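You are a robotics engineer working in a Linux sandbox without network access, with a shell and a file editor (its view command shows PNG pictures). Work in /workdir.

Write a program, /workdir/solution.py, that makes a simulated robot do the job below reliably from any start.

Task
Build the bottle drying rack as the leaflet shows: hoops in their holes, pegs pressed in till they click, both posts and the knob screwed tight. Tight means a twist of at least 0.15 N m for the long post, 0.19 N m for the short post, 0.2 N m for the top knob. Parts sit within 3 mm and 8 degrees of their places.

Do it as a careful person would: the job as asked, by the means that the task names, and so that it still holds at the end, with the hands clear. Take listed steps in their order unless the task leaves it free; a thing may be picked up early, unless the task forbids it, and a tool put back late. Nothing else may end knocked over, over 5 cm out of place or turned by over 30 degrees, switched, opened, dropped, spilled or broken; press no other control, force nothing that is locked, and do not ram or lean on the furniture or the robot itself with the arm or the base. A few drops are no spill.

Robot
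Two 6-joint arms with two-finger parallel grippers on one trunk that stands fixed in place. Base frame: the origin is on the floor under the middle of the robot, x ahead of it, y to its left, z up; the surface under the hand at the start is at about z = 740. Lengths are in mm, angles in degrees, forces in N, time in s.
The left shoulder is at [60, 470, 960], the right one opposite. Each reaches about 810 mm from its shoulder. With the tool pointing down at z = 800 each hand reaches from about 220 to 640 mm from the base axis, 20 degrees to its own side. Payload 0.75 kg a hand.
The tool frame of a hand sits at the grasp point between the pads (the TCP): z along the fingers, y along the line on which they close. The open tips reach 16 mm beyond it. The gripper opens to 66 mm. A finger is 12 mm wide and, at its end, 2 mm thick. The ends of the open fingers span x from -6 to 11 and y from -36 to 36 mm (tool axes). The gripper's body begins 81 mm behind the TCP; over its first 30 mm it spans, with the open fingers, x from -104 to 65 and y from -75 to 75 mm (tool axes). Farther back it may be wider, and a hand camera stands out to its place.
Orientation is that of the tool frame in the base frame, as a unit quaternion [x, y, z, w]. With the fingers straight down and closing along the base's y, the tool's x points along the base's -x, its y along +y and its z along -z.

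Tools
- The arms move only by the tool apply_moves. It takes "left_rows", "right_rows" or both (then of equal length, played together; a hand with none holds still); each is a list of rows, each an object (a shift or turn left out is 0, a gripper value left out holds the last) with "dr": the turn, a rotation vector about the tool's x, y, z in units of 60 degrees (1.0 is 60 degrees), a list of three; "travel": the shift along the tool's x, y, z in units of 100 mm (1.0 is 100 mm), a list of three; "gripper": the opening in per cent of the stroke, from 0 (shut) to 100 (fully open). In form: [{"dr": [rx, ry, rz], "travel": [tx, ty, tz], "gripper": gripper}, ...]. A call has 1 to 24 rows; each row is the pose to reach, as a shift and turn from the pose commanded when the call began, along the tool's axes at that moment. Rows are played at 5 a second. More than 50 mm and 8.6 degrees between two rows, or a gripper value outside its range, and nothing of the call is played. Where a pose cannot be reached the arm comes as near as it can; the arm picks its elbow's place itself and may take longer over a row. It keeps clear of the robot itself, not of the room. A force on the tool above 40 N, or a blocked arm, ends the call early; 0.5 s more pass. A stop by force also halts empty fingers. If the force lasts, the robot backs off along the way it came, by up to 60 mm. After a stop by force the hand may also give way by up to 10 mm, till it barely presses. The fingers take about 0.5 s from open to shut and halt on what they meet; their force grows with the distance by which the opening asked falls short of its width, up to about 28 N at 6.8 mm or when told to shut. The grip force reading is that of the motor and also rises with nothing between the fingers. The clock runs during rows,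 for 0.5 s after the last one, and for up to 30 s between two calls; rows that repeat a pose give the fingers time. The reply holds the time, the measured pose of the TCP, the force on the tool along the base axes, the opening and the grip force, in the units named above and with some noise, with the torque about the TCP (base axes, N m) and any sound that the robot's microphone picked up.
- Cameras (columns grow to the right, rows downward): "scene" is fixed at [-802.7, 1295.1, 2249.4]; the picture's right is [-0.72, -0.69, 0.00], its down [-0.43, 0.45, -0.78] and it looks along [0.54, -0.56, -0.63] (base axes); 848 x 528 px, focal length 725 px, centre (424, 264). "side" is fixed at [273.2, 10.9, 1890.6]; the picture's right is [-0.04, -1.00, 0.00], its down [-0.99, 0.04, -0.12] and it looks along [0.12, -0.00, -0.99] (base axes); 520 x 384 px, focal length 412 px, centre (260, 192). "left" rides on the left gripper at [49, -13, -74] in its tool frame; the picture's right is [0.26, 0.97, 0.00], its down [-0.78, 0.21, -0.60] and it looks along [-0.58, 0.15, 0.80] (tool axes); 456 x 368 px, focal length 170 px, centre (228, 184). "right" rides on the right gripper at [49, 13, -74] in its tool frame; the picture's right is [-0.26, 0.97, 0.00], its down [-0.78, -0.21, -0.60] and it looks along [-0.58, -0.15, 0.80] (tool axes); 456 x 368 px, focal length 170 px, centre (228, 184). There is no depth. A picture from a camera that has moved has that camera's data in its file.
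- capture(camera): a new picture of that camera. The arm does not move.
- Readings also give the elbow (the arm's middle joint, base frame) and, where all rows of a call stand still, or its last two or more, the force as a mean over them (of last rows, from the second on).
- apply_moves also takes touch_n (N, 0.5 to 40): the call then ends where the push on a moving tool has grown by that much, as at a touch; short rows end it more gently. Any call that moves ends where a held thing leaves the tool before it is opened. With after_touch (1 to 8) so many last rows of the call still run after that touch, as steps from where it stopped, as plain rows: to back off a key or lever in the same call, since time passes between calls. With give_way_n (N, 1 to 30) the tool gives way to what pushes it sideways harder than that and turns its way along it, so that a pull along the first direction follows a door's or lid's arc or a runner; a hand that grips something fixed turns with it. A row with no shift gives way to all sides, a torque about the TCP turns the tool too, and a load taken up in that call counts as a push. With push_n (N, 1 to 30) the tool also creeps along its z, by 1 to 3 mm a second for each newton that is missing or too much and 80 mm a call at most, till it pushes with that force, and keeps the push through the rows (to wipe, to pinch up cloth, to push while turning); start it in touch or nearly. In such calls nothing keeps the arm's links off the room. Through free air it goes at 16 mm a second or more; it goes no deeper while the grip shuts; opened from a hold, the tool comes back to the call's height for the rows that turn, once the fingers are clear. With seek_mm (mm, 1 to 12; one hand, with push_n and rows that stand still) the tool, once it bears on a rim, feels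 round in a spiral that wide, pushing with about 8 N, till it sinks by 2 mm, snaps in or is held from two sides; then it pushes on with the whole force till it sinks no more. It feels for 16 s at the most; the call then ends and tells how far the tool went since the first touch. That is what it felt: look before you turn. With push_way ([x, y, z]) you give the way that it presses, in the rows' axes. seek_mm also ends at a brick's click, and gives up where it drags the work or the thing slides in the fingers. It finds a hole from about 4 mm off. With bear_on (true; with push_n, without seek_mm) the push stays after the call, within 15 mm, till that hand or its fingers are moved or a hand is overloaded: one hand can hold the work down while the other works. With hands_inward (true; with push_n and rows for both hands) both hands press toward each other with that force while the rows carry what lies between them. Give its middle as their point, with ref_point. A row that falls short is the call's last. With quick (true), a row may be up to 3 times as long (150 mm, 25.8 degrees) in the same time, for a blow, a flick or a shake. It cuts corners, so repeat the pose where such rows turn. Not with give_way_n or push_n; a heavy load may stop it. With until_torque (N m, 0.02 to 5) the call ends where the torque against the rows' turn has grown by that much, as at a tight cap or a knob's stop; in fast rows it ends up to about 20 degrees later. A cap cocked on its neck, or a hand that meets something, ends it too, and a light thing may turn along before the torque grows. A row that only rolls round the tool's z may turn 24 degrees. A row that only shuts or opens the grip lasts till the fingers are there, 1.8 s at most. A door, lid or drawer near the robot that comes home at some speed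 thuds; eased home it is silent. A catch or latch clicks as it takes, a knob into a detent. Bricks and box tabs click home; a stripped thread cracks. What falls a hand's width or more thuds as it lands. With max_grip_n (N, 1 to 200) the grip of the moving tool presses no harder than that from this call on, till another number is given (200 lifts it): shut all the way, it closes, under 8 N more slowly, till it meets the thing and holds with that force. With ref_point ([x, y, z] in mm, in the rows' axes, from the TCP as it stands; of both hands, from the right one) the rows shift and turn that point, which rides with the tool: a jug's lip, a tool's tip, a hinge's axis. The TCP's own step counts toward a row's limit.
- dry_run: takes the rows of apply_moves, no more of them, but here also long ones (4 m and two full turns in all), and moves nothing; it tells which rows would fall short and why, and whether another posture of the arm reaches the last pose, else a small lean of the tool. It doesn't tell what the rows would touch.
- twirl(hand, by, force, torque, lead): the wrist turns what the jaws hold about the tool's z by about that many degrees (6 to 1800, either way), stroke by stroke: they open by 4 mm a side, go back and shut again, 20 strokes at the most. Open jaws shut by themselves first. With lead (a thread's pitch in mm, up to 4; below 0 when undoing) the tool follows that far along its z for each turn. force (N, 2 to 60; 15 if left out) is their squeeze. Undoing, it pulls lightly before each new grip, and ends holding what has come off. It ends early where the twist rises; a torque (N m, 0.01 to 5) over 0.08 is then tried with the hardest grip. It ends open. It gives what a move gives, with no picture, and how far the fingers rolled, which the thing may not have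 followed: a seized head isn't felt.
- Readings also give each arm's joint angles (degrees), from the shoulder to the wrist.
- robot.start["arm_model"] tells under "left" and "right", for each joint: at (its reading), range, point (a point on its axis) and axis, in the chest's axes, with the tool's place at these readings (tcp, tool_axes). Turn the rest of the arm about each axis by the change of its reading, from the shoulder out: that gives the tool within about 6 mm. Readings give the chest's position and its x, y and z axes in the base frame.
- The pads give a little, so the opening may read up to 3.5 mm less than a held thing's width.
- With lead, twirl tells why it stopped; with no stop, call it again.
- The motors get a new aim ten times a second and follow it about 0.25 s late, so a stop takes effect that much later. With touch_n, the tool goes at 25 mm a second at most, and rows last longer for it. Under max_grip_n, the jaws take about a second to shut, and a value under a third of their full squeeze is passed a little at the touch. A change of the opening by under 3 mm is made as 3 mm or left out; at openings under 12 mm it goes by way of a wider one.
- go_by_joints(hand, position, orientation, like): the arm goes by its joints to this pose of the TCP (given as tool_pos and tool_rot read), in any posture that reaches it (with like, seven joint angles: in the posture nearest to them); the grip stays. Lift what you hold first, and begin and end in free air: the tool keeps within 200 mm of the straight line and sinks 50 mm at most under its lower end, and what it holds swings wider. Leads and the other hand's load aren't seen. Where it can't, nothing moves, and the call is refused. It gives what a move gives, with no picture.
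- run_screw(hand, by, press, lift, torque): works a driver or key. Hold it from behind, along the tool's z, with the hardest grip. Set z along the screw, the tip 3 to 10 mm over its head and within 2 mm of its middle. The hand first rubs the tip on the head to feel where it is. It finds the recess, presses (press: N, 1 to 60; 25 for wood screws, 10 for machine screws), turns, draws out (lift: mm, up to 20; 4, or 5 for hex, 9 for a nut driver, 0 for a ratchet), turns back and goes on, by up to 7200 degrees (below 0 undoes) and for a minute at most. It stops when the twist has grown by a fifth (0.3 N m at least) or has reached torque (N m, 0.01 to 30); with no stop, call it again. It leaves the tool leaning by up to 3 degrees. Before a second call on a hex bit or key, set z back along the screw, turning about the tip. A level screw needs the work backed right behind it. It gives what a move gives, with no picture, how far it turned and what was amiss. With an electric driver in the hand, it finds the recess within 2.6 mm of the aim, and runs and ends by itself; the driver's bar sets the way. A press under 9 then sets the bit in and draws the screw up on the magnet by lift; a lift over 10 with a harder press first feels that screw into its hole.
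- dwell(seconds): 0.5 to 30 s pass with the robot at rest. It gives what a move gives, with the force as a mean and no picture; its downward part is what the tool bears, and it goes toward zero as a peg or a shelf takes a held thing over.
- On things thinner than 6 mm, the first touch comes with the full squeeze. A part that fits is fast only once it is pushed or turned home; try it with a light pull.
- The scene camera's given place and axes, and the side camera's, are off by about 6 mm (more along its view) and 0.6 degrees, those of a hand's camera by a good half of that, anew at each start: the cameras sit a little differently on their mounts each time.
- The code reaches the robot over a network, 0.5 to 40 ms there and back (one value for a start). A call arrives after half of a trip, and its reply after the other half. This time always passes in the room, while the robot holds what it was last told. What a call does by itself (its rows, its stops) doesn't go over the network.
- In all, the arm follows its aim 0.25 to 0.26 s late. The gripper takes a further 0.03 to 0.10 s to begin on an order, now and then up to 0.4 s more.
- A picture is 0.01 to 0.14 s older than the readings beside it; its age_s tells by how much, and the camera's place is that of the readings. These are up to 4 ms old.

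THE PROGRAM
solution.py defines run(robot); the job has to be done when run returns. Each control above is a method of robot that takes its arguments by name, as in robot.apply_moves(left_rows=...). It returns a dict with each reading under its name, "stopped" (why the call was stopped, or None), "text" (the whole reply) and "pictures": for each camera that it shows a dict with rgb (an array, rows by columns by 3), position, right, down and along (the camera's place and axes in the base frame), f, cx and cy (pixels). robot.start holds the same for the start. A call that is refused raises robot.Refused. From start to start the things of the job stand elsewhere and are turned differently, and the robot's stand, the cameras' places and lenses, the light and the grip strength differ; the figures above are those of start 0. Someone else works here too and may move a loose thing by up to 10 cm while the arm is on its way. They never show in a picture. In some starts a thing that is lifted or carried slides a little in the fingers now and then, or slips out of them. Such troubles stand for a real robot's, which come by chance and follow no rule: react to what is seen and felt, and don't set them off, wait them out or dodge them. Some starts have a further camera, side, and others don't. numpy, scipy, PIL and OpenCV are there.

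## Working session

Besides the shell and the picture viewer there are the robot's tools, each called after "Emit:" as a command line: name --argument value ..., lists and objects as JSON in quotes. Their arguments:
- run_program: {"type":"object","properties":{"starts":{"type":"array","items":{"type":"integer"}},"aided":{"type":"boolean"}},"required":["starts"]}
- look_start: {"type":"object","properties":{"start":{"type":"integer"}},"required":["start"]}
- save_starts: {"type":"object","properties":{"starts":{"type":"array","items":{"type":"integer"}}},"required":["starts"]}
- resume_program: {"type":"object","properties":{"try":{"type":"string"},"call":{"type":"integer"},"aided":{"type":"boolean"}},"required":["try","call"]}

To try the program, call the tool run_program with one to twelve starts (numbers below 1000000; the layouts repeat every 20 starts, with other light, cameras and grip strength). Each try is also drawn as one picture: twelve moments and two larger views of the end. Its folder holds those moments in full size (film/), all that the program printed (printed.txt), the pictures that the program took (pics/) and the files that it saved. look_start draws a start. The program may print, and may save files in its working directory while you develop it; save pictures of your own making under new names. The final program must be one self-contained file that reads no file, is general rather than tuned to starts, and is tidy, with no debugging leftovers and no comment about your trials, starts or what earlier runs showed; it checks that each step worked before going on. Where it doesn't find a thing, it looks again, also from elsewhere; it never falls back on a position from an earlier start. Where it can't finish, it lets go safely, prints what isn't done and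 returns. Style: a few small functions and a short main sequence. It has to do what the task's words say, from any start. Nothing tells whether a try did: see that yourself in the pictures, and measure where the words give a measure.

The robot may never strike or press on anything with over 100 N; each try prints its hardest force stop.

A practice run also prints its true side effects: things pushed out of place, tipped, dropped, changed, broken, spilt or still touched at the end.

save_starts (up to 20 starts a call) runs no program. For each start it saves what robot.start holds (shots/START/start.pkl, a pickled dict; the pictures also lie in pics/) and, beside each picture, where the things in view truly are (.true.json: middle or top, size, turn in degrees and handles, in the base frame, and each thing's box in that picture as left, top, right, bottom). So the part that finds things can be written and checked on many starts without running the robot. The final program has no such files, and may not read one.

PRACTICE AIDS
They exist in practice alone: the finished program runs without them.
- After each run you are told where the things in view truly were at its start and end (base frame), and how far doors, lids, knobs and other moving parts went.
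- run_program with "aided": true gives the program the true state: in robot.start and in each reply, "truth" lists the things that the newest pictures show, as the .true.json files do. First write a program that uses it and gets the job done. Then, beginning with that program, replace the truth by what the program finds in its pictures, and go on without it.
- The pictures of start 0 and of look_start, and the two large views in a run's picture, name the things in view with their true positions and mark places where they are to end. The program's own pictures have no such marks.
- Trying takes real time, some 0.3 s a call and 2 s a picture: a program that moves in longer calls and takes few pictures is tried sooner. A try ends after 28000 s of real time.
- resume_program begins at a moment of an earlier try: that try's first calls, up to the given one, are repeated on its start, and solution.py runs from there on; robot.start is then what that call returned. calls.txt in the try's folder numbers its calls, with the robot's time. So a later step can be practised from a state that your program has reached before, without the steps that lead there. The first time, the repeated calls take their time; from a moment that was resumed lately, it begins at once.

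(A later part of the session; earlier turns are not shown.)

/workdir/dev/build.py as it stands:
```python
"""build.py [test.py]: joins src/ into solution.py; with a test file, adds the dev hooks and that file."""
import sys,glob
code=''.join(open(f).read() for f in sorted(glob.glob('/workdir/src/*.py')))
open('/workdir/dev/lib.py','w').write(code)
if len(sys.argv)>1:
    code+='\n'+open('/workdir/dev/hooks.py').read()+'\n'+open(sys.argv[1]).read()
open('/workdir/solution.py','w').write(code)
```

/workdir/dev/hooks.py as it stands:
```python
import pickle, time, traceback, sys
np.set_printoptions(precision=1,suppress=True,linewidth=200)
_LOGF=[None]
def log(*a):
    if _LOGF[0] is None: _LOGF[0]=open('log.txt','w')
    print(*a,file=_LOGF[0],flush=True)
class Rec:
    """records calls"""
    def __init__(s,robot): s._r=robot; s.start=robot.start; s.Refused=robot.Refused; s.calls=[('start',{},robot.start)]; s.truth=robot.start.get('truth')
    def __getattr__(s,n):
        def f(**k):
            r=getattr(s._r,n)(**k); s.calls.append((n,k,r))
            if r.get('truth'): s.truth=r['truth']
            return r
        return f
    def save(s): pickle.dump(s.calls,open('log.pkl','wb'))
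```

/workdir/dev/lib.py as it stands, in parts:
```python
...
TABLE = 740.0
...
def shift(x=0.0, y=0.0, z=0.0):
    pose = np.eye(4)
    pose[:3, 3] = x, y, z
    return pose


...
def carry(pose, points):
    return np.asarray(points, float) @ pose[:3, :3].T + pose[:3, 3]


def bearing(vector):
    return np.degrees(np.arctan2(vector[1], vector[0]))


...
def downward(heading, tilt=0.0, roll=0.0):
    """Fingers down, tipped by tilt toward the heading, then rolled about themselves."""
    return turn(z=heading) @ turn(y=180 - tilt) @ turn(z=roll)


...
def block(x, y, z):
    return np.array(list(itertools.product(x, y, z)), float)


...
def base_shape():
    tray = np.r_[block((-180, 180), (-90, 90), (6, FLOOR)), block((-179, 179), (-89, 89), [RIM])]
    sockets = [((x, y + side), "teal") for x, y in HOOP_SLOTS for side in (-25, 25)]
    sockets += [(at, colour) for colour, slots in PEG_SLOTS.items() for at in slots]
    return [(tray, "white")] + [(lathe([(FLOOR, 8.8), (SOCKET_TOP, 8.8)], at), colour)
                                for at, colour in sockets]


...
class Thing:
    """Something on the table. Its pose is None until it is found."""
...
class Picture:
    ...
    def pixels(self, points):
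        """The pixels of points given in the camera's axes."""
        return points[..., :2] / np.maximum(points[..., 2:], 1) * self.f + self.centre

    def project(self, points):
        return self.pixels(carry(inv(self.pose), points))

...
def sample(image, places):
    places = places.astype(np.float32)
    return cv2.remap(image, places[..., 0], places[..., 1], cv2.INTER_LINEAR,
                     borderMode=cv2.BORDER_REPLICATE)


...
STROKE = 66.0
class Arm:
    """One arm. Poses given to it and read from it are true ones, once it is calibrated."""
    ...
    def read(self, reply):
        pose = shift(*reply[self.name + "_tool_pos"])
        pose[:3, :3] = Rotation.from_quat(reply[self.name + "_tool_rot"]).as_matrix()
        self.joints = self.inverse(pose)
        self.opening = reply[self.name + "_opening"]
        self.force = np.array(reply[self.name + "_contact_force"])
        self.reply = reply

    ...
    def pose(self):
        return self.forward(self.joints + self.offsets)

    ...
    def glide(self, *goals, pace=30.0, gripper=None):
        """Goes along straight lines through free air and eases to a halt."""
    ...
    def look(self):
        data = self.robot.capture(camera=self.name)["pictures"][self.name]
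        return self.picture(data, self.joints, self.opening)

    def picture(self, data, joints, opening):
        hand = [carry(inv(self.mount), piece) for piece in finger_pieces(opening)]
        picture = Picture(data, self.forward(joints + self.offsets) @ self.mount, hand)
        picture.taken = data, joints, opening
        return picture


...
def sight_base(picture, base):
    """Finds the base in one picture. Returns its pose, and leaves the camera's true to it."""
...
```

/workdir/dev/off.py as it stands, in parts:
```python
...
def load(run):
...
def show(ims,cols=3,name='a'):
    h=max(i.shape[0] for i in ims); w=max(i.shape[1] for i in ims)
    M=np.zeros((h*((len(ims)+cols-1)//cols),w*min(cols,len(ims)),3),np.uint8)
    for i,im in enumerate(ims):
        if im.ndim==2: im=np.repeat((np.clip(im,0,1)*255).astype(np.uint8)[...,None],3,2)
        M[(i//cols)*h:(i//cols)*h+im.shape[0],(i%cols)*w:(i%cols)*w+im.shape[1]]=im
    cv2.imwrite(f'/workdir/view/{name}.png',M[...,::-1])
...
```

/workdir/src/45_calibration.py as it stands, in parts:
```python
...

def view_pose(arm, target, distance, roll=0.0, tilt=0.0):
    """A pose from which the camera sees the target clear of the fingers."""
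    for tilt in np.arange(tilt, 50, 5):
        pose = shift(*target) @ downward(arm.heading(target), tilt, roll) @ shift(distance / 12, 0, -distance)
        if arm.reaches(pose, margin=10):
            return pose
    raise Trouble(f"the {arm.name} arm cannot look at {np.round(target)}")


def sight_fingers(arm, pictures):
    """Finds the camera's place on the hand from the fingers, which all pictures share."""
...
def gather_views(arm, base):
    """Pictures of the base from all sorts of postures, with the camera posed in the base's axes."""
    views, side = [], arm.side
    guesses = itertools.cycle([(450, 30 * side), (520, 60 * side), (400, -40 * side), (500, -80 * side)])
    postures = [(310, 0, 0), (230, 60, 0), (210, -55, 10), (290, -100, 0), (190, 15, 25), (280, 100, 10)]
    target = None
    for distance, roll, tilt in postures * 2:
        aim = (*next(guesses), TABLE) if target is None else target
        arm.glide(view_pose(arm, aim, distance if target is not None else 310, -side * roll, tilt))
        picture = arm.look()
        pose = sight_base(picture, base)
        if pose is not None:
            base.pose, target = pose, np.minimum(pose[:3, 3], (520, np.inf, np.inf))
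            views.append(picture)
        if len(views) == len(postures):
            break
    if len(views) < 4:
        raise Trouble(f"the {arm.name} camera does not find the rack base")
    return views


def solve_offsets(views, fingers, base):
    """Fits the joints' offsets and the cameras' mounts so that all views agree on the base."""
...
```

```bash
cd /workdir && python3 - <<'EOF'
import pickle,numpy as np
for s in range(20):
    d=pickle.load(open(f'shots/{s}/start.pkl','rb'))
    print(s,d['left_tool_pos'],d['right_tool_pos'],d['left_tool_rot'],d['right_tool_rot'],d['chest position'])
EOF
python3 - <<'EOF'
import re
p='/workdir/src/45_calibration.py'; s=open(p).read()
s=s.replace('''def view_pose(arm, target, distance, roll=0.0, tilt=0.0):
    """A pose from which the camera sees the target clear of the fingers."""
    for tilt in np.arange(tilt, 50, 5):
''','''def view_pose(arm, target, height, roll=0.0, tilt=0.0):
    """A pose that high over the target, from which the camera sees it clear of the fingers."""
    for tilt in np.arange(tilt, 50, 5):
        distance = height / np.cos(np.radians(tilt))
''')
s=s.replace('''    postures = [(310, 0, 0), (230, 60, 0), (210, -55, 10), (290, -100, 0), (190, 15, 25), (280, 100, 10)]
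    target = None
    for distance, roll, tilt in postures * 2:
        aim = (*next(guesses), TABLE) if target is None else target
        arm.glide(view_pose(arm, aim, distance if target is not None else 310, -side * roll, tilt))
''','''    postures = [(300, 0, 0), (210, 60, 0), (280, 100, 10), (200, 15, 30), (210, -50, 0), (280, -90, 0)]
    target = None
    for height, roll, tilt in postures * 2:
        aim = (*next(guesses), TABLE) if target is None else target
        arm.glide(view_pose(arm, aim, height if target is not None else 300, -side * roll, tilt))
''')
open(p,'w').write(s)
EOF
cat > dev/t_survey.py <<'EOF'
def park(a): a.glide(shift(300,a.side*440,1030)@downward(0),gripper=STROKE)
def calibrate(A,base):
    views={}
    for a in A: park(a)
    for a in A:
        views[a]=gather_views(a,base); park(a)
    fingers={a:sight_fingers(a,v) for a,v in views.items()}
    log('calib',solve_offsets(views,fingers,base),[len(v) for v in views.values()],base.pose[:3,3],bearing(base.pose[:,0]),[a.offsets for a in A])
    return views
def run(robot):
    robot=Rec(robot); A=[Arm(robot,n) for n in ('right','left')]; base=Thing('base',base_shape())
    try:
        calibrate(A,base)
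        for a in A:
            L=[((430,-520),280,-90),((560,-430),260,-40),((380,-330),240,0),((560,-230),260,-20),((400,-150),260,60),((580,-60),260,0)] if a.side<0 else [((420,400),290,60),((450,280),290,0),((430,200),290,-50)]
            for (x,y),d,r in L:
                a.glide(view_pose(a,(x,y,TABLE),d,r)); a.look()
            park(a)
    finally: robot.save()
EOF
python3 dev/build.py dev/t_survey.py
```

```text
0 [391.8, 375.5, 1083.2] [348.0, -48.8, 973.3] [0.0, 1.0, 0.003, -0.01] [-0.003, 1.0, -0.011, -0.007] [-0.1, -0.1, 959.9]
1 [413.3, 404.2, 1025.5] [350.1, 14.0, 951.1] [0.001, 1.0, 0.002, -0.01] [-0.005, 1.0, -0.01, -0.007] [-0.0, 0.2, 960.1]
2 [396.1, 303.9, 1042.7] [279.9, -65.0, 953.3] [0.001, 1.0, 0.005, -0.009] [-0.003, 1.0, -0.009, -0.004] [-0.1, -0.0, 959.8]
3 [369.8, 194.5, 980.9] [339.2, -93.7, 994.7] [0.001, 1.0, 0.007, -0.009] [-0.003, 1.0, -0.009, -0.007] [0.1, 0.0, 960.1]
4 [305.7, 330.0, 1039.2] [400.5, -587.7, 942.5] [-0.001, 1.0, 0.004, -0.007] [0.001, 1.0, 0.004, -0.013] [0.3, 0.0, 960.3]
5 [370.8, 192.7, 1030.7] [341.0, -87.9, 985.9] [0.001, 1.0, 0.007, -0.007] [-0.003, 1.0, -0.01, -0.006] [0.1, -0.2, 960.0]
6 [342.7, 285.4, 1009.3] [342.8, -79.4, 981.3] [0.001, 1.0, 0.005, -0.009] [-0.004, 1.0, -0.009, -0.007] [0.1, 0.1, 960.1]
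7 [368.8, 196.4, 986.3] [283.7, -48.8, 1079.4] [0.002, 1.0, 0.008, -0.008] [-0.003, 1.0, -0.01, -0.005] [-0.2, 0.0, 960.1]
8 [327.3, 133.5, 1019.5] [265.8, -114.3, 1078.0] [0.002, 1.0, 0.009, -0.007] [-0.003, 1.0, -0.009, -0.005] [0.0, 0.0, 959.9]
9 [311.0, 170.3, 1063.9] [282.0, -59.1, 1043.0] [0.002, 1.0, 0.008, -0.006] [-0.003, 1.0, -0.009, -0.005] [0.0, 0.1, 959.9]
10 [439.6, 320.5, 986.2] [348.9, -37.4, 951.6] [0.001, 1.0, 0.004, -0.01] [-0.004, 1.0, -0.01, -0.007] [0.0, 0.1, 960.1]
11 [308.8, 412.9, 1072.6] [287.1, 4.0, 1033.2] [0.001, 1.0, 0.003, -0.009] [-0.004, 1.0, -0.011, -0.005] [-0.2, 0.0, 960.0]
12 [448.1, 401.1, 1057.4] [349.3, -36.8, 951.7] [0.001, 1.0, 0.001, -0.01] [-0.004, 1.0, -0.01, -0.007] [0.0, 0.1, 960.1]
13 [341.0, 242.4, 1054.8] [284.5, -42.2, 1019.2] [0.002, 1.0, 0.007, -0.008] [-0.004, 1.0, -0.01, -0.005] [-0.1, 0.0, 960.1]
14 [439.8, 334.2, 1018.7] [286.0, -32.1, 1064.6] [0.0, 1.0, 0.004, -0.009] [-0.004, 1.0, -0.011, -0.006] [-0.0, -0.2, 959.9]
15 [350.4, 384.5, 1025.4] [287.5, 4.2, 1039.7] [0.001, 1.0, 0.003, -0.01] [-0.004, 1.0, -0.012, -0.006] [-0.2, 0.1, 960.0]
16 [395.3, 221.2, 989.1] [283.6, -51.3, 1074.0] [0.002, 1.0, 0.005, -0.009] [-0.003, 1.0, -0.01, -0.005] [0.1, -0.1, 960.0]
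17 [361.3, 209.3, 999.2] [279.9, -68.7, 953.4] [0.001, 1.0, 0.006, -0.009] [-0.003, 1.0, -0.01, -0.004] [0.1, 0.0, 960.0]
18 [358.2, 358.1, 1080.9] [286.7, 10.7, 992.0] [0.0, 1.0, 0.003, -0.01] [-0.003, 1.0, -0.01, -0.005] [-0.2, -0.1, 960.0]
19 [378.4, 250.8, 1011.6] [342.4, -82.0, 1017.0] [0.002, 1.0, 0.006, -0.009] [-0.004, 1.0, -0.009, -0.007] [-0.1, -0.1, 959.9]
```

Emit:
run_program --starts '[0,2,3,4,5,6,7,8]' --aided true

```text
start 0: the program ran to its end; ended at 84 s after 48 calls; force stops 0; side effects: none; picture: runs/007_start0/film.png
truly, at the start (base frame, mm): rack base middle [428.0, 7.0, 755.0], turned -84.0 degrees; lid hoop middle [379.0, 459.0, 783.0], turned -109.0 degrees; lid hoop middle [356.0, 392.0, 783.0], turned -109.0 degrees; lid hoop middle [333.0, 326.0, 783.0], turned -109.0 degrees; yellow crown middle [385.0, -275.0, 761.0], turned -90.0 degrees; blue crown middle [417.0, -370.0, 761.0], turned 78.0 degrees; long green peg middle [535.0, 405.0, 817.0], turned -109.0 degrees; long green peg middle [512.0, 339.0, 817.0], turned -109.0 degrees; long green peg middle [490.0, 273.0, 817.0], turned -109.0 degrees; short orange peg middle [469.0, 428.0, 789.0], turned -109.0 degrees; short orange peg middle [446.0, 362.0, 789.0], turned -109.0 degrees; short orange peg middle [423.0, 295.0, 789.0], turned -109.0 degrees; long post middle [525.0, -245.0, 804.0], turned -90.0 degrees; short post middle [363.0, -499.0, 753.0], turned 149.0 degrees; top knob middle [465.0, -241.0, 761.0], turned 119.0 degrees; peg insert middle [422.0, 370.0, 749.0], turned -109.0 degrees
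truly, at the end (base frame, mm): rack base middle [428.0, 7.0, 755.0], turned -84.0 degrees; lid hoop middle [379.0, 459.0, 783.0], turned -109.0 degrees; lid hoop middle [356.0, 392.0, 783.0], turned -109.0 degrees; lid hoop middle [333.0, 326.0, 783.0], turned -109.0 degrees; yellow crown middle [385.0, -275.0, 761.0], turned -90.0 degrees; blue crown middle [417.0, -370.0, 761.0], turned 78.0 degrees; long green peg middle [535.0, 405.0, 817.0], turned -109.0 degrees; long green peg middle [512.0, 339.0, 817.0], turned -109.0 degrees; long green peg middle [490.0, 273.0, 817.0], turned -109.0 degrees; short orange peg middle [469.0, 428.0, 789.0], turned -109.0 degrees; short orange peg middle [446.0, 362.0, 789.0], turned -109.0 degrees; short orange peg middle [423.0, 295.0, 789.0], turned -109.0 degrees; long post middle [525.0, -245.0, 804.0], turned -90.0 degrees; short post middle [363.0, -499.0, 753.0], turned 149.0 degrees; top knob middle [465.0, -241.0, 761.0], turned 119.0 degrees; peg insert middle [422.0, 370.0, 749.0], turned -109.0 degrees

start 2: the program ran to its end; ended at 86 s after 49 calls; force stops 0; side effects: none; picture: runs/007_start2/film.png
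truly, at the start (base frame, mm): rack base middle [426.0, -90.0, 755.0], turned -84.0 degrees; lid hoop middle [327.0, 353.0, 783.0], turned -91.0 degrees; lid hoop middle [326.0, 283.0, 783.0], turned -91.0 degrees; lid hoop middle [325.0, 213.0, 783.0], turned -91.0 degrees; yellow crown middle [372.0, -383.0, 761.0], turned 104.0 degrees; blue crown middle [388.0, -481.0, 761.0], turned 177.0 degrees; long green peg middle [492.0, 352.0, 817.0], turned -91.0 degrees; long green peg middle [491.0, 282.0, 817.0], turned -91.0 degrees; long green peg middle [490.0, 212.0, 817.0], turned -91.0 degrees; short orange peg middle [422.0, 352.0, 789.0], turned -91.0 degrees; short orange peg middle [421.0, 282.0, 789.0], turned -91.0 degrees; short orange peg middle [420.0, 212.0, 789.0], turned -91.0 degrees; long post middle [475.0, -345.0, 804.0], turned -90.0 degrees; short post middle [274.0, -130.0, 753.0], turned 99.0 degrees; top knob middle [417.0, -574.0, 756.0], turned 22.0 degrees; peg insert middle [396.0, 282.0, 749.0], turned -91.0 degrees
truly, at the end (base frame, mm): rack base middle [426.0, -90.0, 755.0], turned -84.0 degrees; lid hoop middle [327.0, 353.0, 783.0], turned -91.0 degrees; lid hoop middle [326.0, 283.0, 783.0], turned -91.0 degrees; lid hoop middle [325.0, 213.0, 783.0], turned -91.0 degrees; yellow crown middle [372.0, -383.0, 761.0], turned 104.0 degrees; blue crown middle [388.0, -481.0, 761.0], turned 177.0 degrees; long green peg middle [492.0, 352.0, 817.0], turned -91.0 degrees; long green peg middle [491.0, 282.0, 817.0], turned -91.0 degrees; long green peg middle [490.0, 212.0, 817.0], turned -91.0 degrees; short orange peg middle [422.0, 352.0, 789.0], turned -91.0 degrees; short orange peg middle [421.0, 282.0, 789.0], turned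 -91.0 degrees; short orange peg middle [420.0, 212.0, 789.0], turned -91.0 degrees; long post middle [475.0, -345.0, 804.0], turned -90.0 degrees; short post middle [274.0, -130.0, 753.0], turned 99.0 degrees; top knob middle [417.0, -574.0, 756.0], turned 22.0 degrees; tree insert middle [390.0, -420.0, 744.0], turned -90.0 degrees

start 3: the program ran to its end; ended at 85 s after 48 calls; force stops 0; side effects: none; picture: runs/007_start3/film.png
truly, at the start (base frame, mm): rack base middle [498.0, -58.0, 755.0], turned 92.0 degrees; lid hoop middle [343.0, 339.0, 783.0], turned -84.0 degrees; lid hoop middle [350.0, 269.0, 783.0], turned -84.0 degrees; lid hoop middle [358.0, 199.0, 783.0], turned -84.0 degrees; yellow crown middle [392.0, -361.0, 761.0], turned -43.0 degrees; blue crown middle [405.0, -485.0, 761.0], turned -90.0 degrees; long green peg middle [507.0, 357.0, 817.0], turned -84.0 degrees; long green peg middle [514.0, 288.0, 817.0], turned -84.0 degrees; long green peg middle [522.0, 218.0, 817.0], turned -84.0 degrees; short orange peg middle [437.0, 349.0, 789.0], turned -84.0 degrees; short orange peg middle [445.0, 280.0, 789.0], turned -84.0 degrees; short orange peg middle [453.0, 210.0, 789.0], turned -84.0 degrees; long post middle [525.0, -345.0, 804.0], turned -90.0 degrees; short post middle [326.0, -581.0, 753.0], turned -30.0 degrees; top knob middle [593.0, -282.0, 756.0], turned 116.0 degrees; peg insert middle [420.0, 277.0, 749.0], turned -84.0 degrees
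truly, at the end (base frame, mm): rack base middle [498.0, -58.0, 755.0], turned 92.0 degrees; lid hoop middle [343.0, 339.0, 783.0], turned -84.0 degrees; lid hoop middle [350.0, 269.0, 783.0], turned -84.0 degrees; lid hoop middle [358.0, 199.0, 783.0], turned -84.0 degrees; yellow crown middle [392.0, -361.0, 761.0], turned -43.0 degrees; blue crown middle [405.0, -485.0, 761.0], turned -90.0 degrees; long green peg middle [507.0, 357.0, 817.0], turned -84.0 degrees; long green peg middle [514.0, 288.0, 817.0], turned -84.0 degrees; long green peg middle [522.0, 218.0, 817.0], turned -84.0 degrees; short orange peg middle [437.0, 349.0, 789.0], turned -84.0 degrees; short orange peg middle [445.0, 280.0, 789.0], turned -84.0 degrees; short orange peg middle [453.0, 210.0, 789.0], turned -84.0 degrees; long post middle [525.0, -345.0, 804.0], turned -90.0 degrees; short post middle [326.0, -581.0, 753.0], turned -30.0 degrees; top knob middle [593.0, -282.0, 756.0], turned 116.0 degrees; tree insert middle [440.0, -420.0, 744.0], turned -90.0 degrees

start 4: the program ran to its end; ended at 91 s after 53 calls; force stops 0; side effects: none; picture: runs/007_start4/film.png
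truly, at the start (base frame, mm): rack base middle [382.0, 36.0, 755.0], turned -93.0 degrees; lid hoop middle [293.0, 451.0, 783.0], turned -88.0 degrees; lid hoop middle [295.0, 381.0, 783.0], turned -88.0 degrees; lid hoop middle [297.0, 311.0, 783.0], turned -88.0 degrees; yellow crown middle [335.0, -275.0, 761.0], turned -90.0 degrees; blue crown middle [355.0, -385.0, 761.0], turned -90.0 degrees; long green peg middle [458.0, 455.0, 817.0], turned -88.0 degrees; long green peg middle [460.0, 385.0, 817.0], turned -88.0 degrees; long green peg middle [461.0, 315.0, 817.0], turned -88.0 degrees; short orange peg middle [388.0, 453.0, 789.0], turned -88.0 degrees; short orange peg middle [390.0, 383.0, 789.0], turned -88.0 degrees; short orange peg middle [391.0, 313.0, 789.0], turned -88.0 degrees; long post middle [475.0, -245.0, 804.0], turned -90.0 degrees; short post middle [595.0, -287.0, 753.0], turned 132.0 degrees; top knob middle [361.0, -499.0, 756.0], turned 97.0 degrees; peg insert middle [365.0, 383.0, 749.0], turned -88.0 degrees
truly, at the end (base frame, mm): rack base middle [382.0, 36.0, 755.0], turned -93.0 degrees; lid hoop middle [293.0, 451.0, 783.0], turned -88.0 degrees; lid hoop middle [295.0, 381.0, 783.0], turned -88.0 degrees; lid hoop middle [297.0, 311.0, 783.0], turned -88.0 degrees; yellow crown middle [335.0, -275.0, 761.0], turned -90.0 degrees; blue crown middle [355.0, -385.0, 761.0], turned -90.0 degrees; long green peg middle [458.0, 455.0, 817.0], turned -88.0 degrees; long green peg middle [460.0, 385.0, 817.0], turned -88.0 degrees; long green peg middle [461.0, 315.0, 817.0], turned -88.0 degrees; short orange peg middle [388.0, 453.0, 789.0], turned -88.0 degrees; short orange peg middle [390.0, 383.0, 789.0], turned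 -88.0 degrees; short orange peg middle [391.0, 313.0, 789.0], turned -88.0 degrees; long post middle [475.0, -245.0, 804.0], turned -90.0 degrees; short post middle [595.0, -287.0, 753.0], turned 132.0 degrees; top knob middle [361.0, -499.0, 756.0], turned 97.0 degrees; peg insert middle [365.0, 383.0, 749.0], turned -88.0 degrees

start 5: the program ran to its end; ended at 85 s after 48 calls; force stops 0; side effects: none; picture: runs/007_start5/film.png
truly, at the start (base frame, mm): rack base middle [464.0, -21.0, 755.0], turned -179.0 degrees; lid hoop middle [368.0, 347.0, 783.0], turned -103.0 degrees; lid hoop middle [352.0, 279.0, 783.0], turned -103.0 degrees; lid hoop middle [336.0, 210.0, 783.0], turned -103.0 degrees; yellow crown middle [404.0, -351.0, 761.0], turned -16.0 degrees; blue crown middle [449.0, -476.0, 761.0], turned 140.0 degrees; long green peg middle [528.0, 310.0, 817.0], turned -103.0 degrees; long green peg middle [513.0, 242.0, 817.0], turned -103.0 degrees; long green peg middle [497.0, 173.0, 817.0], turned -103.0 degrees; short orange peg middle [460.0, 326.0, 789.0], turned -103.0 degrees; short orange peg middle [444.0, 257.0, 789.0], turned -103.0 degrees; short orange peg middle [429.0, 189.0, 789.0], turned -103.0 degrees; long post middle [525.0, -345.0, 804.0], turned -90.0 degrees; short post middle [455.0, -615.0, 753.0], turned 123.0 degrees; top knob middle [610.0, -242.0, 756.0], turned -56.0 degrees; peg insert middle [420.0, 263.0, 749.0], turned -103.0 degrees
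truly, at the end (base frame, mm): rack base middle [464.0, -21.0, 755.0], turned -179.0 degrees; lid hoop middle [368.0, 347.0, 783.0], turned -103.0 degrees; lid hoop middle [352.0, 279.0, 783.0], turned -103.0 degrees; lid hoop middle [336.0, 210.0, 783.0], turned -103.0 degrees; yellow crown middle [404.0, -351.0, 761.0], turned -16.0 degrees; blue crown middle [449.0, -476.0, 761.0], turned 140.0 degrees; long green peg middle [528.0, 310.0, 817.0], turned -103.0 degrees; long green peg middle [513.0, 242.0, 817.0], turned -103.0 degrees; long green peg middle [497.0, 173.0, 817.0], turned -103.0 degrees; short orange peg middle [460.0, 326.0, 789.0], turned -103.0 degrees; short orange peg middle [444.0, 257.0, 789.0], turned -103.0 degrees; short orange peg middle [429.0, 189.0, 789.0], turned -103.0 degrees; long post middle [525.0, -345.0, 804.0], turned -90.0 degrees; short post middle [455.0, -615.0, 753.0], turned 123.0 degrees; top knob middle [610.0, -242.0, 756.0], turned -56.0 degrees; tree insert middle [440.0, -420.0, 744.0], turned -90.0 degrees

start 6: the program ran to its end; ended at 85 s after 48 calls; force stops 0; side effects: none; picture: runs/007_start6/film.png
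truly, at the start (base frame, mm): rack base middle [458.0, -32.0, 755.0], turned -63.0 degrees; lid hoop middle [363.0, 388.0, 783.0], turned -87.0 degrees; lid hoop middle [366.0, 318.0, 783.0], turned -87.0 degrees; lid hoop middle [370.0, 248.0, 783.0], turned -87.0 degrees; yellow crown middle [383.0, -329.0, 761.0], turned -90.0 degrees; blue crown middle [403.0, -439.0, 761.0], turned -90.0 degrees; long green peg middle [527.0, 396.0, 817.0], turned -87.0 degrees; long green peg middle [531.0, 327.0, 817.0], turned -87.0 degrees; long green peg middle [535.0, 257.0, 817.0], turned -87.0 degrees; short orange peg middle [457.0, 393.0, 789.0], turned -87.0 degrees; short orange peg middle [461.0, 323.0, 789.0], turned -87.0 degrees; short orange peg middle [465.0, 253.0, 789.0], turned -87.0 degrees; long post middle [523.0, -299.0, 804.0], turned -90.0 degrees; short post middle [523.0, -374.0, 784.0], turned -90.0 degrees; top knob middle [523.0, -449.0, 761.0], turned -90.0 degrees; peg insert middle [436.0, 322.0, 749.0], turned -87.0 degrees
truly, at the end (base frame, mm): rack base middle [458.0, -32.0, 755.0], turned -63.0 degrees; lid hoop middle [363.0, 388.0, 783.0], turned -87.0 degrees; lid hoop middle [366.0, 318.0, 783.0], turned -87.0 degrees; lid hoop middle [370.0, 248.0, 783.0], turned -87.0 degrees; yellow crown middle [383.0, -329.0, 761.0], turned -90.0 degrees; blue crown middle [403.0, -439.0, 761.0], turned -90.0 degrees; long green peg middle [527.0, 396.0, 817.0], turned -87.0 degrees; long green peg middle [531.0, 327.0, 817.0], turned -87.0 degrees; long green peg middle [535.0, 257.0, 817.0], turned -87.0 degrees; short orange peg middle [457.0, 393.0, 789.0], turned -87.0 degrees; short orange peg middle [461.0, 323.0, 789.0], turned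 -87.0 degrees; short orange peg middle [465.0, 253.0, 789.0], turned -87.0 degrees; long post middle [523.0, -299.0, 804.0], turned -90.0 degrees; short post middle [523.0, -374.0, 784.0], turned -90.0 degrees; top knob middle [523.0, -449.0, 761.0], turned -90.0 degrees; tree insert middle [438.0, -374.0, 744.0], turned -90.0 degrees

start 7: the program ran to its end; ended at 86 s after 48 calls; force stops 0; side effects: none; picture: runs/007_start7/film.png
truly, at the start (base frame, mm): rack base middle [494.0, -69.0, 755.0], turned -87.0 degrees; lid hoop middle [340.0, 354.0, 783.0], turned -83.0 degrees; lid hoop middle [348.0, 284.0, 783.0], turned -83.0 degrees; lid hoop middle [356.0, 215.0, 783.0], turned -83.0 degrees; yellow crown middle [385.0, -375.0, 761.0], turned -90.0 degrees; blue crown middle [405.0, -485.0, 761.0], turned -90.0 degrees; long green peg middle [503.0, 374.0, 817.0], turned -83.0 degrees; long green peg middle [512.0, 304.0, 817.0], turned -83.0 degrees; long green peg middle [520.0, 235.0, 817.0], turned -83.0 degrees; short orange peg middle [434.0, 365.0, 789.0], turned -83.0 degrees; short orange peg middle [442.0, 296.0, 789.0], turned -83.0 degrees; short orange peg middle [451.0, 226.0, 789.0], turned -83.0 degrees; long post middle [525.0, -345.0, 804.0], turned -90.0 degrees; short post middle [317.0, -163.0, 753.0], turned -160.0 degrees; top knob middle [336.0, -565.0, 756.0], turned 84.0 degrees; peg insert middle [417.0, 293.0, 749.0], turned -83.0 degrees
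truly, at the end (base frame, mm): rack base middle [494.0, -69.0, 755.0], turned -87.0 degrees; lid hoop middle [340.0, 354.0, 783.0], turned -83.0 degrees; lid hoop middle [348.0, 284.0, 783.0], turned -83.0 degrees; lid hoop middle [356.0, 215.0, 783.0], turned -83.0 degrees; yellow crown middle [385.0, -375.0, 761.0], turned -90.0 degrees; blue crown middle [405.0, -485.0, 761.0], turned -90.0 degrees; long green peg middle [503.0, 374.0, 817.0], turned -83.0 degrees; long green peg middle [512.0, 304.0, 817.0], turned -83.0 degrees; long green peg middle [520.0, 235.0, 817.0], turned -83.0 degrees; short orange peg middle [434.0, 365.0, 789.0], turned -83.0 degrees; short orange peg middle [442.0, 296.0, 789.0], turned -83.0 degrees; short orange peg middle [451.0, 226.0, 789.0], turned -83.0 degrees; long post middle [525.0, -345.0, 804.0], turned -90.0 degrees; short post middle [317.0, -163.0, 753.0], turned -160.0 degrees; top knob middle [336.0, -565.0, 756.0], turned 84.0 degrees; tree insert middle [440.0, -420.0, 744.0], turned -90.0 degrees

start 8: the program ran to its end; ended at 88 s after 49 calls; force stops 0; side effects: none; picture: runs/007_start8/film.png
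truly, at the start (base frame, mm): rack base middle [508.0, -130.0, 755.0], turned -89.0 degrees; lid hoop middle [401.0, 290.0, 783.0], turned -95.0 degrees; lid hoop middle [395.0, 220.0, 783.0], turned -95.0 degrees; lid hoop middle [388.0, 150.0, 783.0], turned -95.0 degrees; yellow crown middle [435.0, -425.0, 761.0], turned -90.0 degrees; blue crown middle [455.0, -535.0, 761.0], turned -90.0 degrees; long green peg middle [566.0, 275.0, 817.0], turned -95.0 degrees; long green peg middle [559.0, 205.0, 817.0], turned -95.0 degrees; long green peg middle [553.0, 135.0, 817.0], turned -95.0 degrees; short orange peg middle [496.0, 281.0, 789.0], turned -95.0 degrees; short orange peg middle [489.0, 211.0, 789.0], turned -95.0 degrees; short orange peg middle [483.0, 142.0, 789.0], turned -95.0 degrees; long post middle [575.0, -395.0, 804.0], turned -90.0 degrees; short post middle [711.0, -376.0, 753.0], turned 24.0 degrees; top knob middle [366.0, -256.0, 756.0], turned -148.0 degrees; peg insert middle [465.0, 214.0, 749.0], turned -95.0 degrees
truly, at the end (base frame, mm): rack base middle [508.0, -130.0, 755.0], turned -89.0 degrees; lid hoop middle [401.0, 290.0, 783.0], turned -95.0 degrees; lid hoop middle [395.0, 220.0, 783.0], turned -95.0 degrees; lid hoop middle [388.0, 150.0, 783.0], turned -95.0 degrees; yellow crown middle [435.0, -425.0, 761.0], turned -90.0 degrees; blue crown middle [455.0, -535.0, 761.0], turned -90.0 degrees; long green peg middle [566.0, 275.0, 817.0], turned -95.0 degrees; long green peg middle [559.0, 205.0, 817.0], turned -95.0 degrees; long green peg middle [553.0, 135.0, 817.0], turned -95.0 degrees; short orange peg middle [496.0, 281.0, 789.0], turned -95.0 degrees; short orange peg middle [489.0, 211.0, 789.0],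 turned -95.0 degrees; short orange peg middle [483.0, 142.0, 789.0], turned -95.0 degrees; long post middle [575.0, -395.0, 804.0], turned -90.0 degrees; short post middle [711.0, -376.0, 753.0], turned 24.0 degrees; top knob middle [366.0, -256.0, 756.0], turned -148.0 degrees; tree insert middle [490.0, -470.0, 744.0], turned -90.0 degrees
```

```bash
cd /workdir && cat runs/007*/log.txt
```

```text
calib 0.07464422171975116 [6, 6] [439.5   7.2 740. ] -84.11359970372635 [array([-1.2,  0.1, -0.3,  2.5, -2.1, -0.3]), array([ 1.4,  0. , -0.3, -3. , -1.9,  0.6])]
calib 0.07955731596484839 [6, 6] [423.1 -91.8 740. ] -84.73600594002565 [array([-0.1, -0.1,  0.1, -0.3,  1. , -3. ]), array([-0.7, -0.1,  0.3,  1.3, -0.8, -2. ])]
calib 0.09772769910051693 [6, 6] [494.2 -54.7 740. ] 92.3176160712636 [array([-0. , -0.2,  0.2,  1.2,  0.3, -4. ]), array([-0.9,  0.1,  0.4,  3.7,  1.2, -0.4])]
calib 0.10078673646845004 [6, 6] [382.1  36.3 740. ] -92.40009564711944 [array([-0.3,  0.1, -0.4,  0.8,  0.5, -3. ]), array([ 0.5, -0.2,  0.1, -1. ,  0.2, -2.1])]
calib 0.11261224807472558 [6, 6] [462.3 -13.9 740. ] -178.11681252611544 [array([ 0.5, -0.1,  0. ,  1.3, -1.5, -0.4]), array([ 0.6, -0.3,  0.2,  0.6,  2.7,  1.1])]
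calib 0.09072632160686567 [6, 6] [457.5 -37.1 740. ] -63.39028870064502 [array([ 1. ,  0.1,  0.1, -3.8,  0. ,  4.2]), array([ 0.4, -0. , -0.2, -2.5, -0.6, -0.3])]
calib 0.10128027365342973 [6, 6] [497.3 -72.5 740. ] -87.92550470273923 [array([-0.4,  0.1, -0. , -0.3,  0.2,  1.1]), array([-0.7,  0.2, -0.3,  0.9, -1.5, -2.6])]
calib 0.07698921006682724 [6, 6] [ 505.7 -136.   740. ] -89.99859320970664 [array([-0.9,  0.2, -0.3,  0.3,  2.8,  1.7]), array([-1.3,  1. , -1.9,  1.6,  0.6,  4.1])]
```

```bash
cd /workdir && cat >> dev/off.py <<'EOF'
def calibrated(run):
    C,A,P=load(run); base=Thing('base',base_shape()); views={a:[] for a in A.values()}
    for p in P:
        if len(views[p.arm])<6:
            pose=sight_base(p,base)
            if pose is not None: base.pose=pose; views[p.arm].append(p)
    fingers={a:sight_fingers(a,v) for a,v in views.items()}
    solve_offsets(views,fingers,base)
    Q=[]
    for p in P:
        q=p.arm.picture(*p.taken); q.arm,q.n,q.truth=p.arm,p.n,p.truth; Q.append(q)
    return C,A,Q,base
def truths(C,name): return [t for t in C[0][2]['truth'] if t['name']==name]
def crop(p,pt,r=40,k=3,im=None):
    u=p.project(np.array(pt,float)); im=p.rgb if im is None else im
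    return cv2.resize(cv2.getRectSubPix(im.astype(np.float32),(2*r,2*r),(float(u[0]),float(u[1]))),None,fx=k,fy=k,interpolation=cv2.INTER_CUBIC).clip(0,255).astype(np.uint8)
def visible(p,pt):
    s=carry(inv(p.pose),pt); u=p.pixels(s)
    return s[2]>30 and (abs(u-p.centre)<p.centre-8).all() and not p.blind[int(u[1]),int(u[0])]
EOF
cat > dev/o4.py <<'EOF'
from off import *
ims=[]
for s in (0,2,3,4,5,6,7,8):
    C,A,P,base=calibrated(f'007_start{s}')
    for name in ('long post','short post'):
        c=truths(C,name)[0]['centre']
        V=sorted([p for p in P if p.arm.name=='right' and visible(p,c)],key=lambda p:norm(p.pose[:3,3]-c))
        print(s,name,len(V),end='; ')
        for p in (V*4)[:4]: ims.append(crop(p,c,36,2))
show(ims,8)
EOF
cd dev; python3 o4.py
```

```text
0 long post 8; 0 short post 3; 2 long post 5; 2 short post 5; 3 long post 6; 3 short post 3; 4 long post 8; 4 short post 8; 5 long post 6; 5 short post 3; 6 long post 7; 6 short post 6; 7 long post 6; 7 short post 6; 8 long post 7; 8 short post 8; 
```

View /workdir/view/a.png

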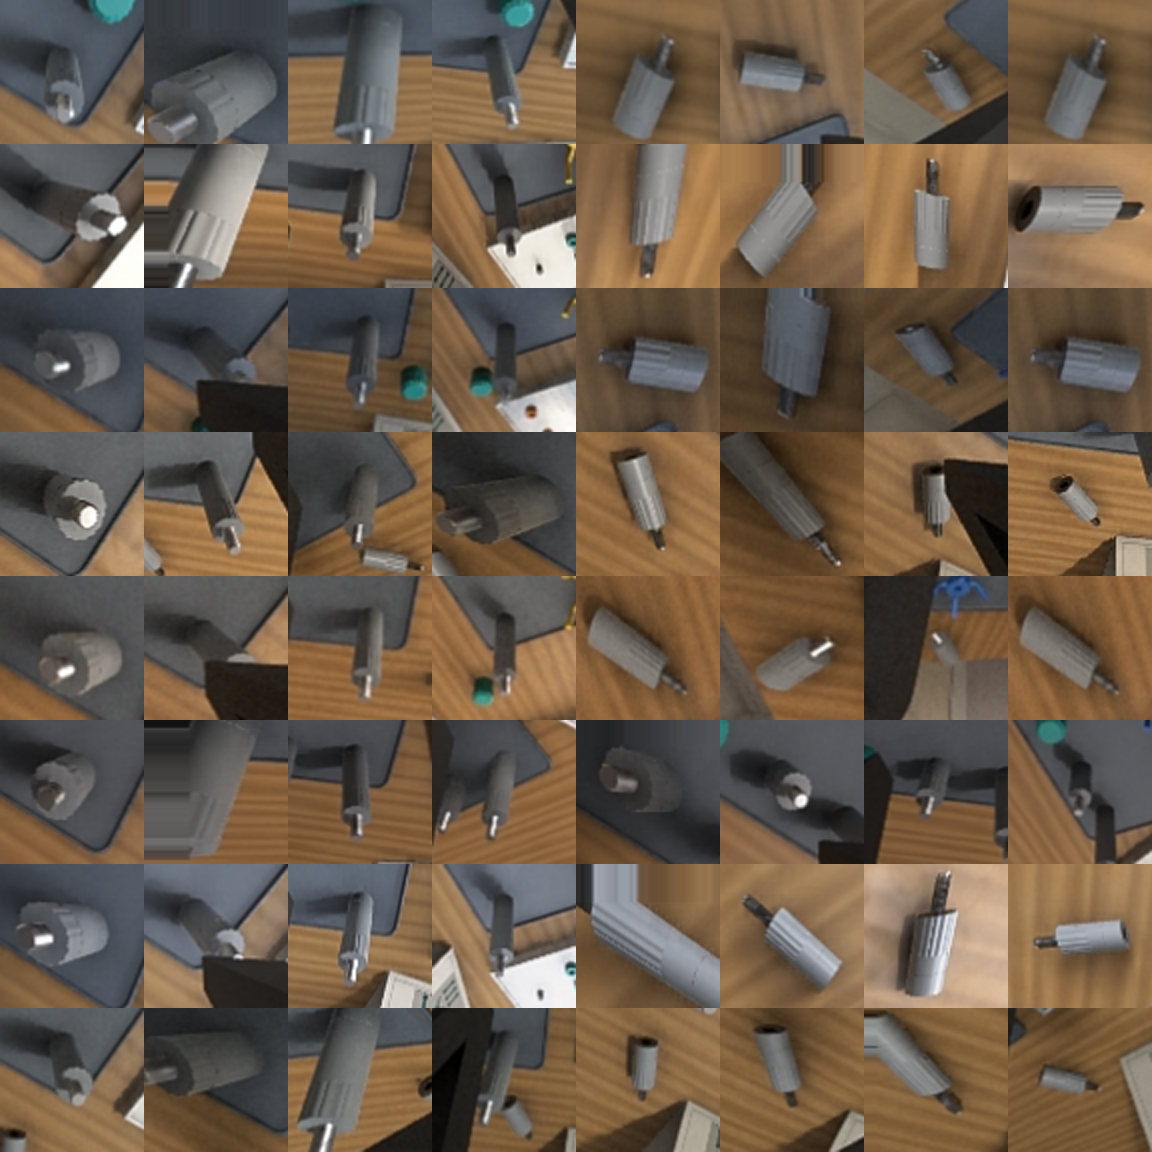

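```bash
cd /workdir && cat > dev/o4.py <<'EOF'
from off import *
ims=[]
for s in (0,2,3,4,5,6,7,8):
    C,A,P,base=calibrated(f'007_start{s}')
    c=truths(C,'long post')[0]['centre']; m=np.array([c[0]-85,c[1]-75,745])
    V=sorted([p for p in P if p.arm.name=='right' and visible(p,c)],key=lambda p:norm(p.pose[:3,3]-c))
    for p in V[0:6:2]:
        g=cv2.GaussianBlur(p.rgb,(0,0),.8); ch=np.log((g[...,2]+2)/(g[...,0]+2))
        pts=m+block(np.linspace(-90,90,12),np.linspace(-90,90,12),[0]); pts=np.array([q for q in pts if visible(p,q)])
        ref=np.median(sample(ch,p.project(pts)[None]))
        v=np.clip((ch-ref+.35)/.5,0,1)
        cm=cv2.applyColorMap((v*255).astype(np.uint8),cv2.COLORMAP_TURBO)[...,::-1]
        ims+= [crop(p,(np.array(c)+m)/2,90,1),crop(p,(np.array(c)+m)/2,90,1,cm)]
        print(round(ref,2),end=' ')
    print()
show(ims,6)
EOF
cd dev; python3 o4.py
```

```text
0.21 0.22 0.19 
0.08 0.09 0.04 
0.19 0.24 0.17 
0.04 0.03 0.04 
0.0 0.01 -0.01 
0.08 0.08 0.07 
0.19 0.2 0.18 
0.11 0.12 0.1 
```

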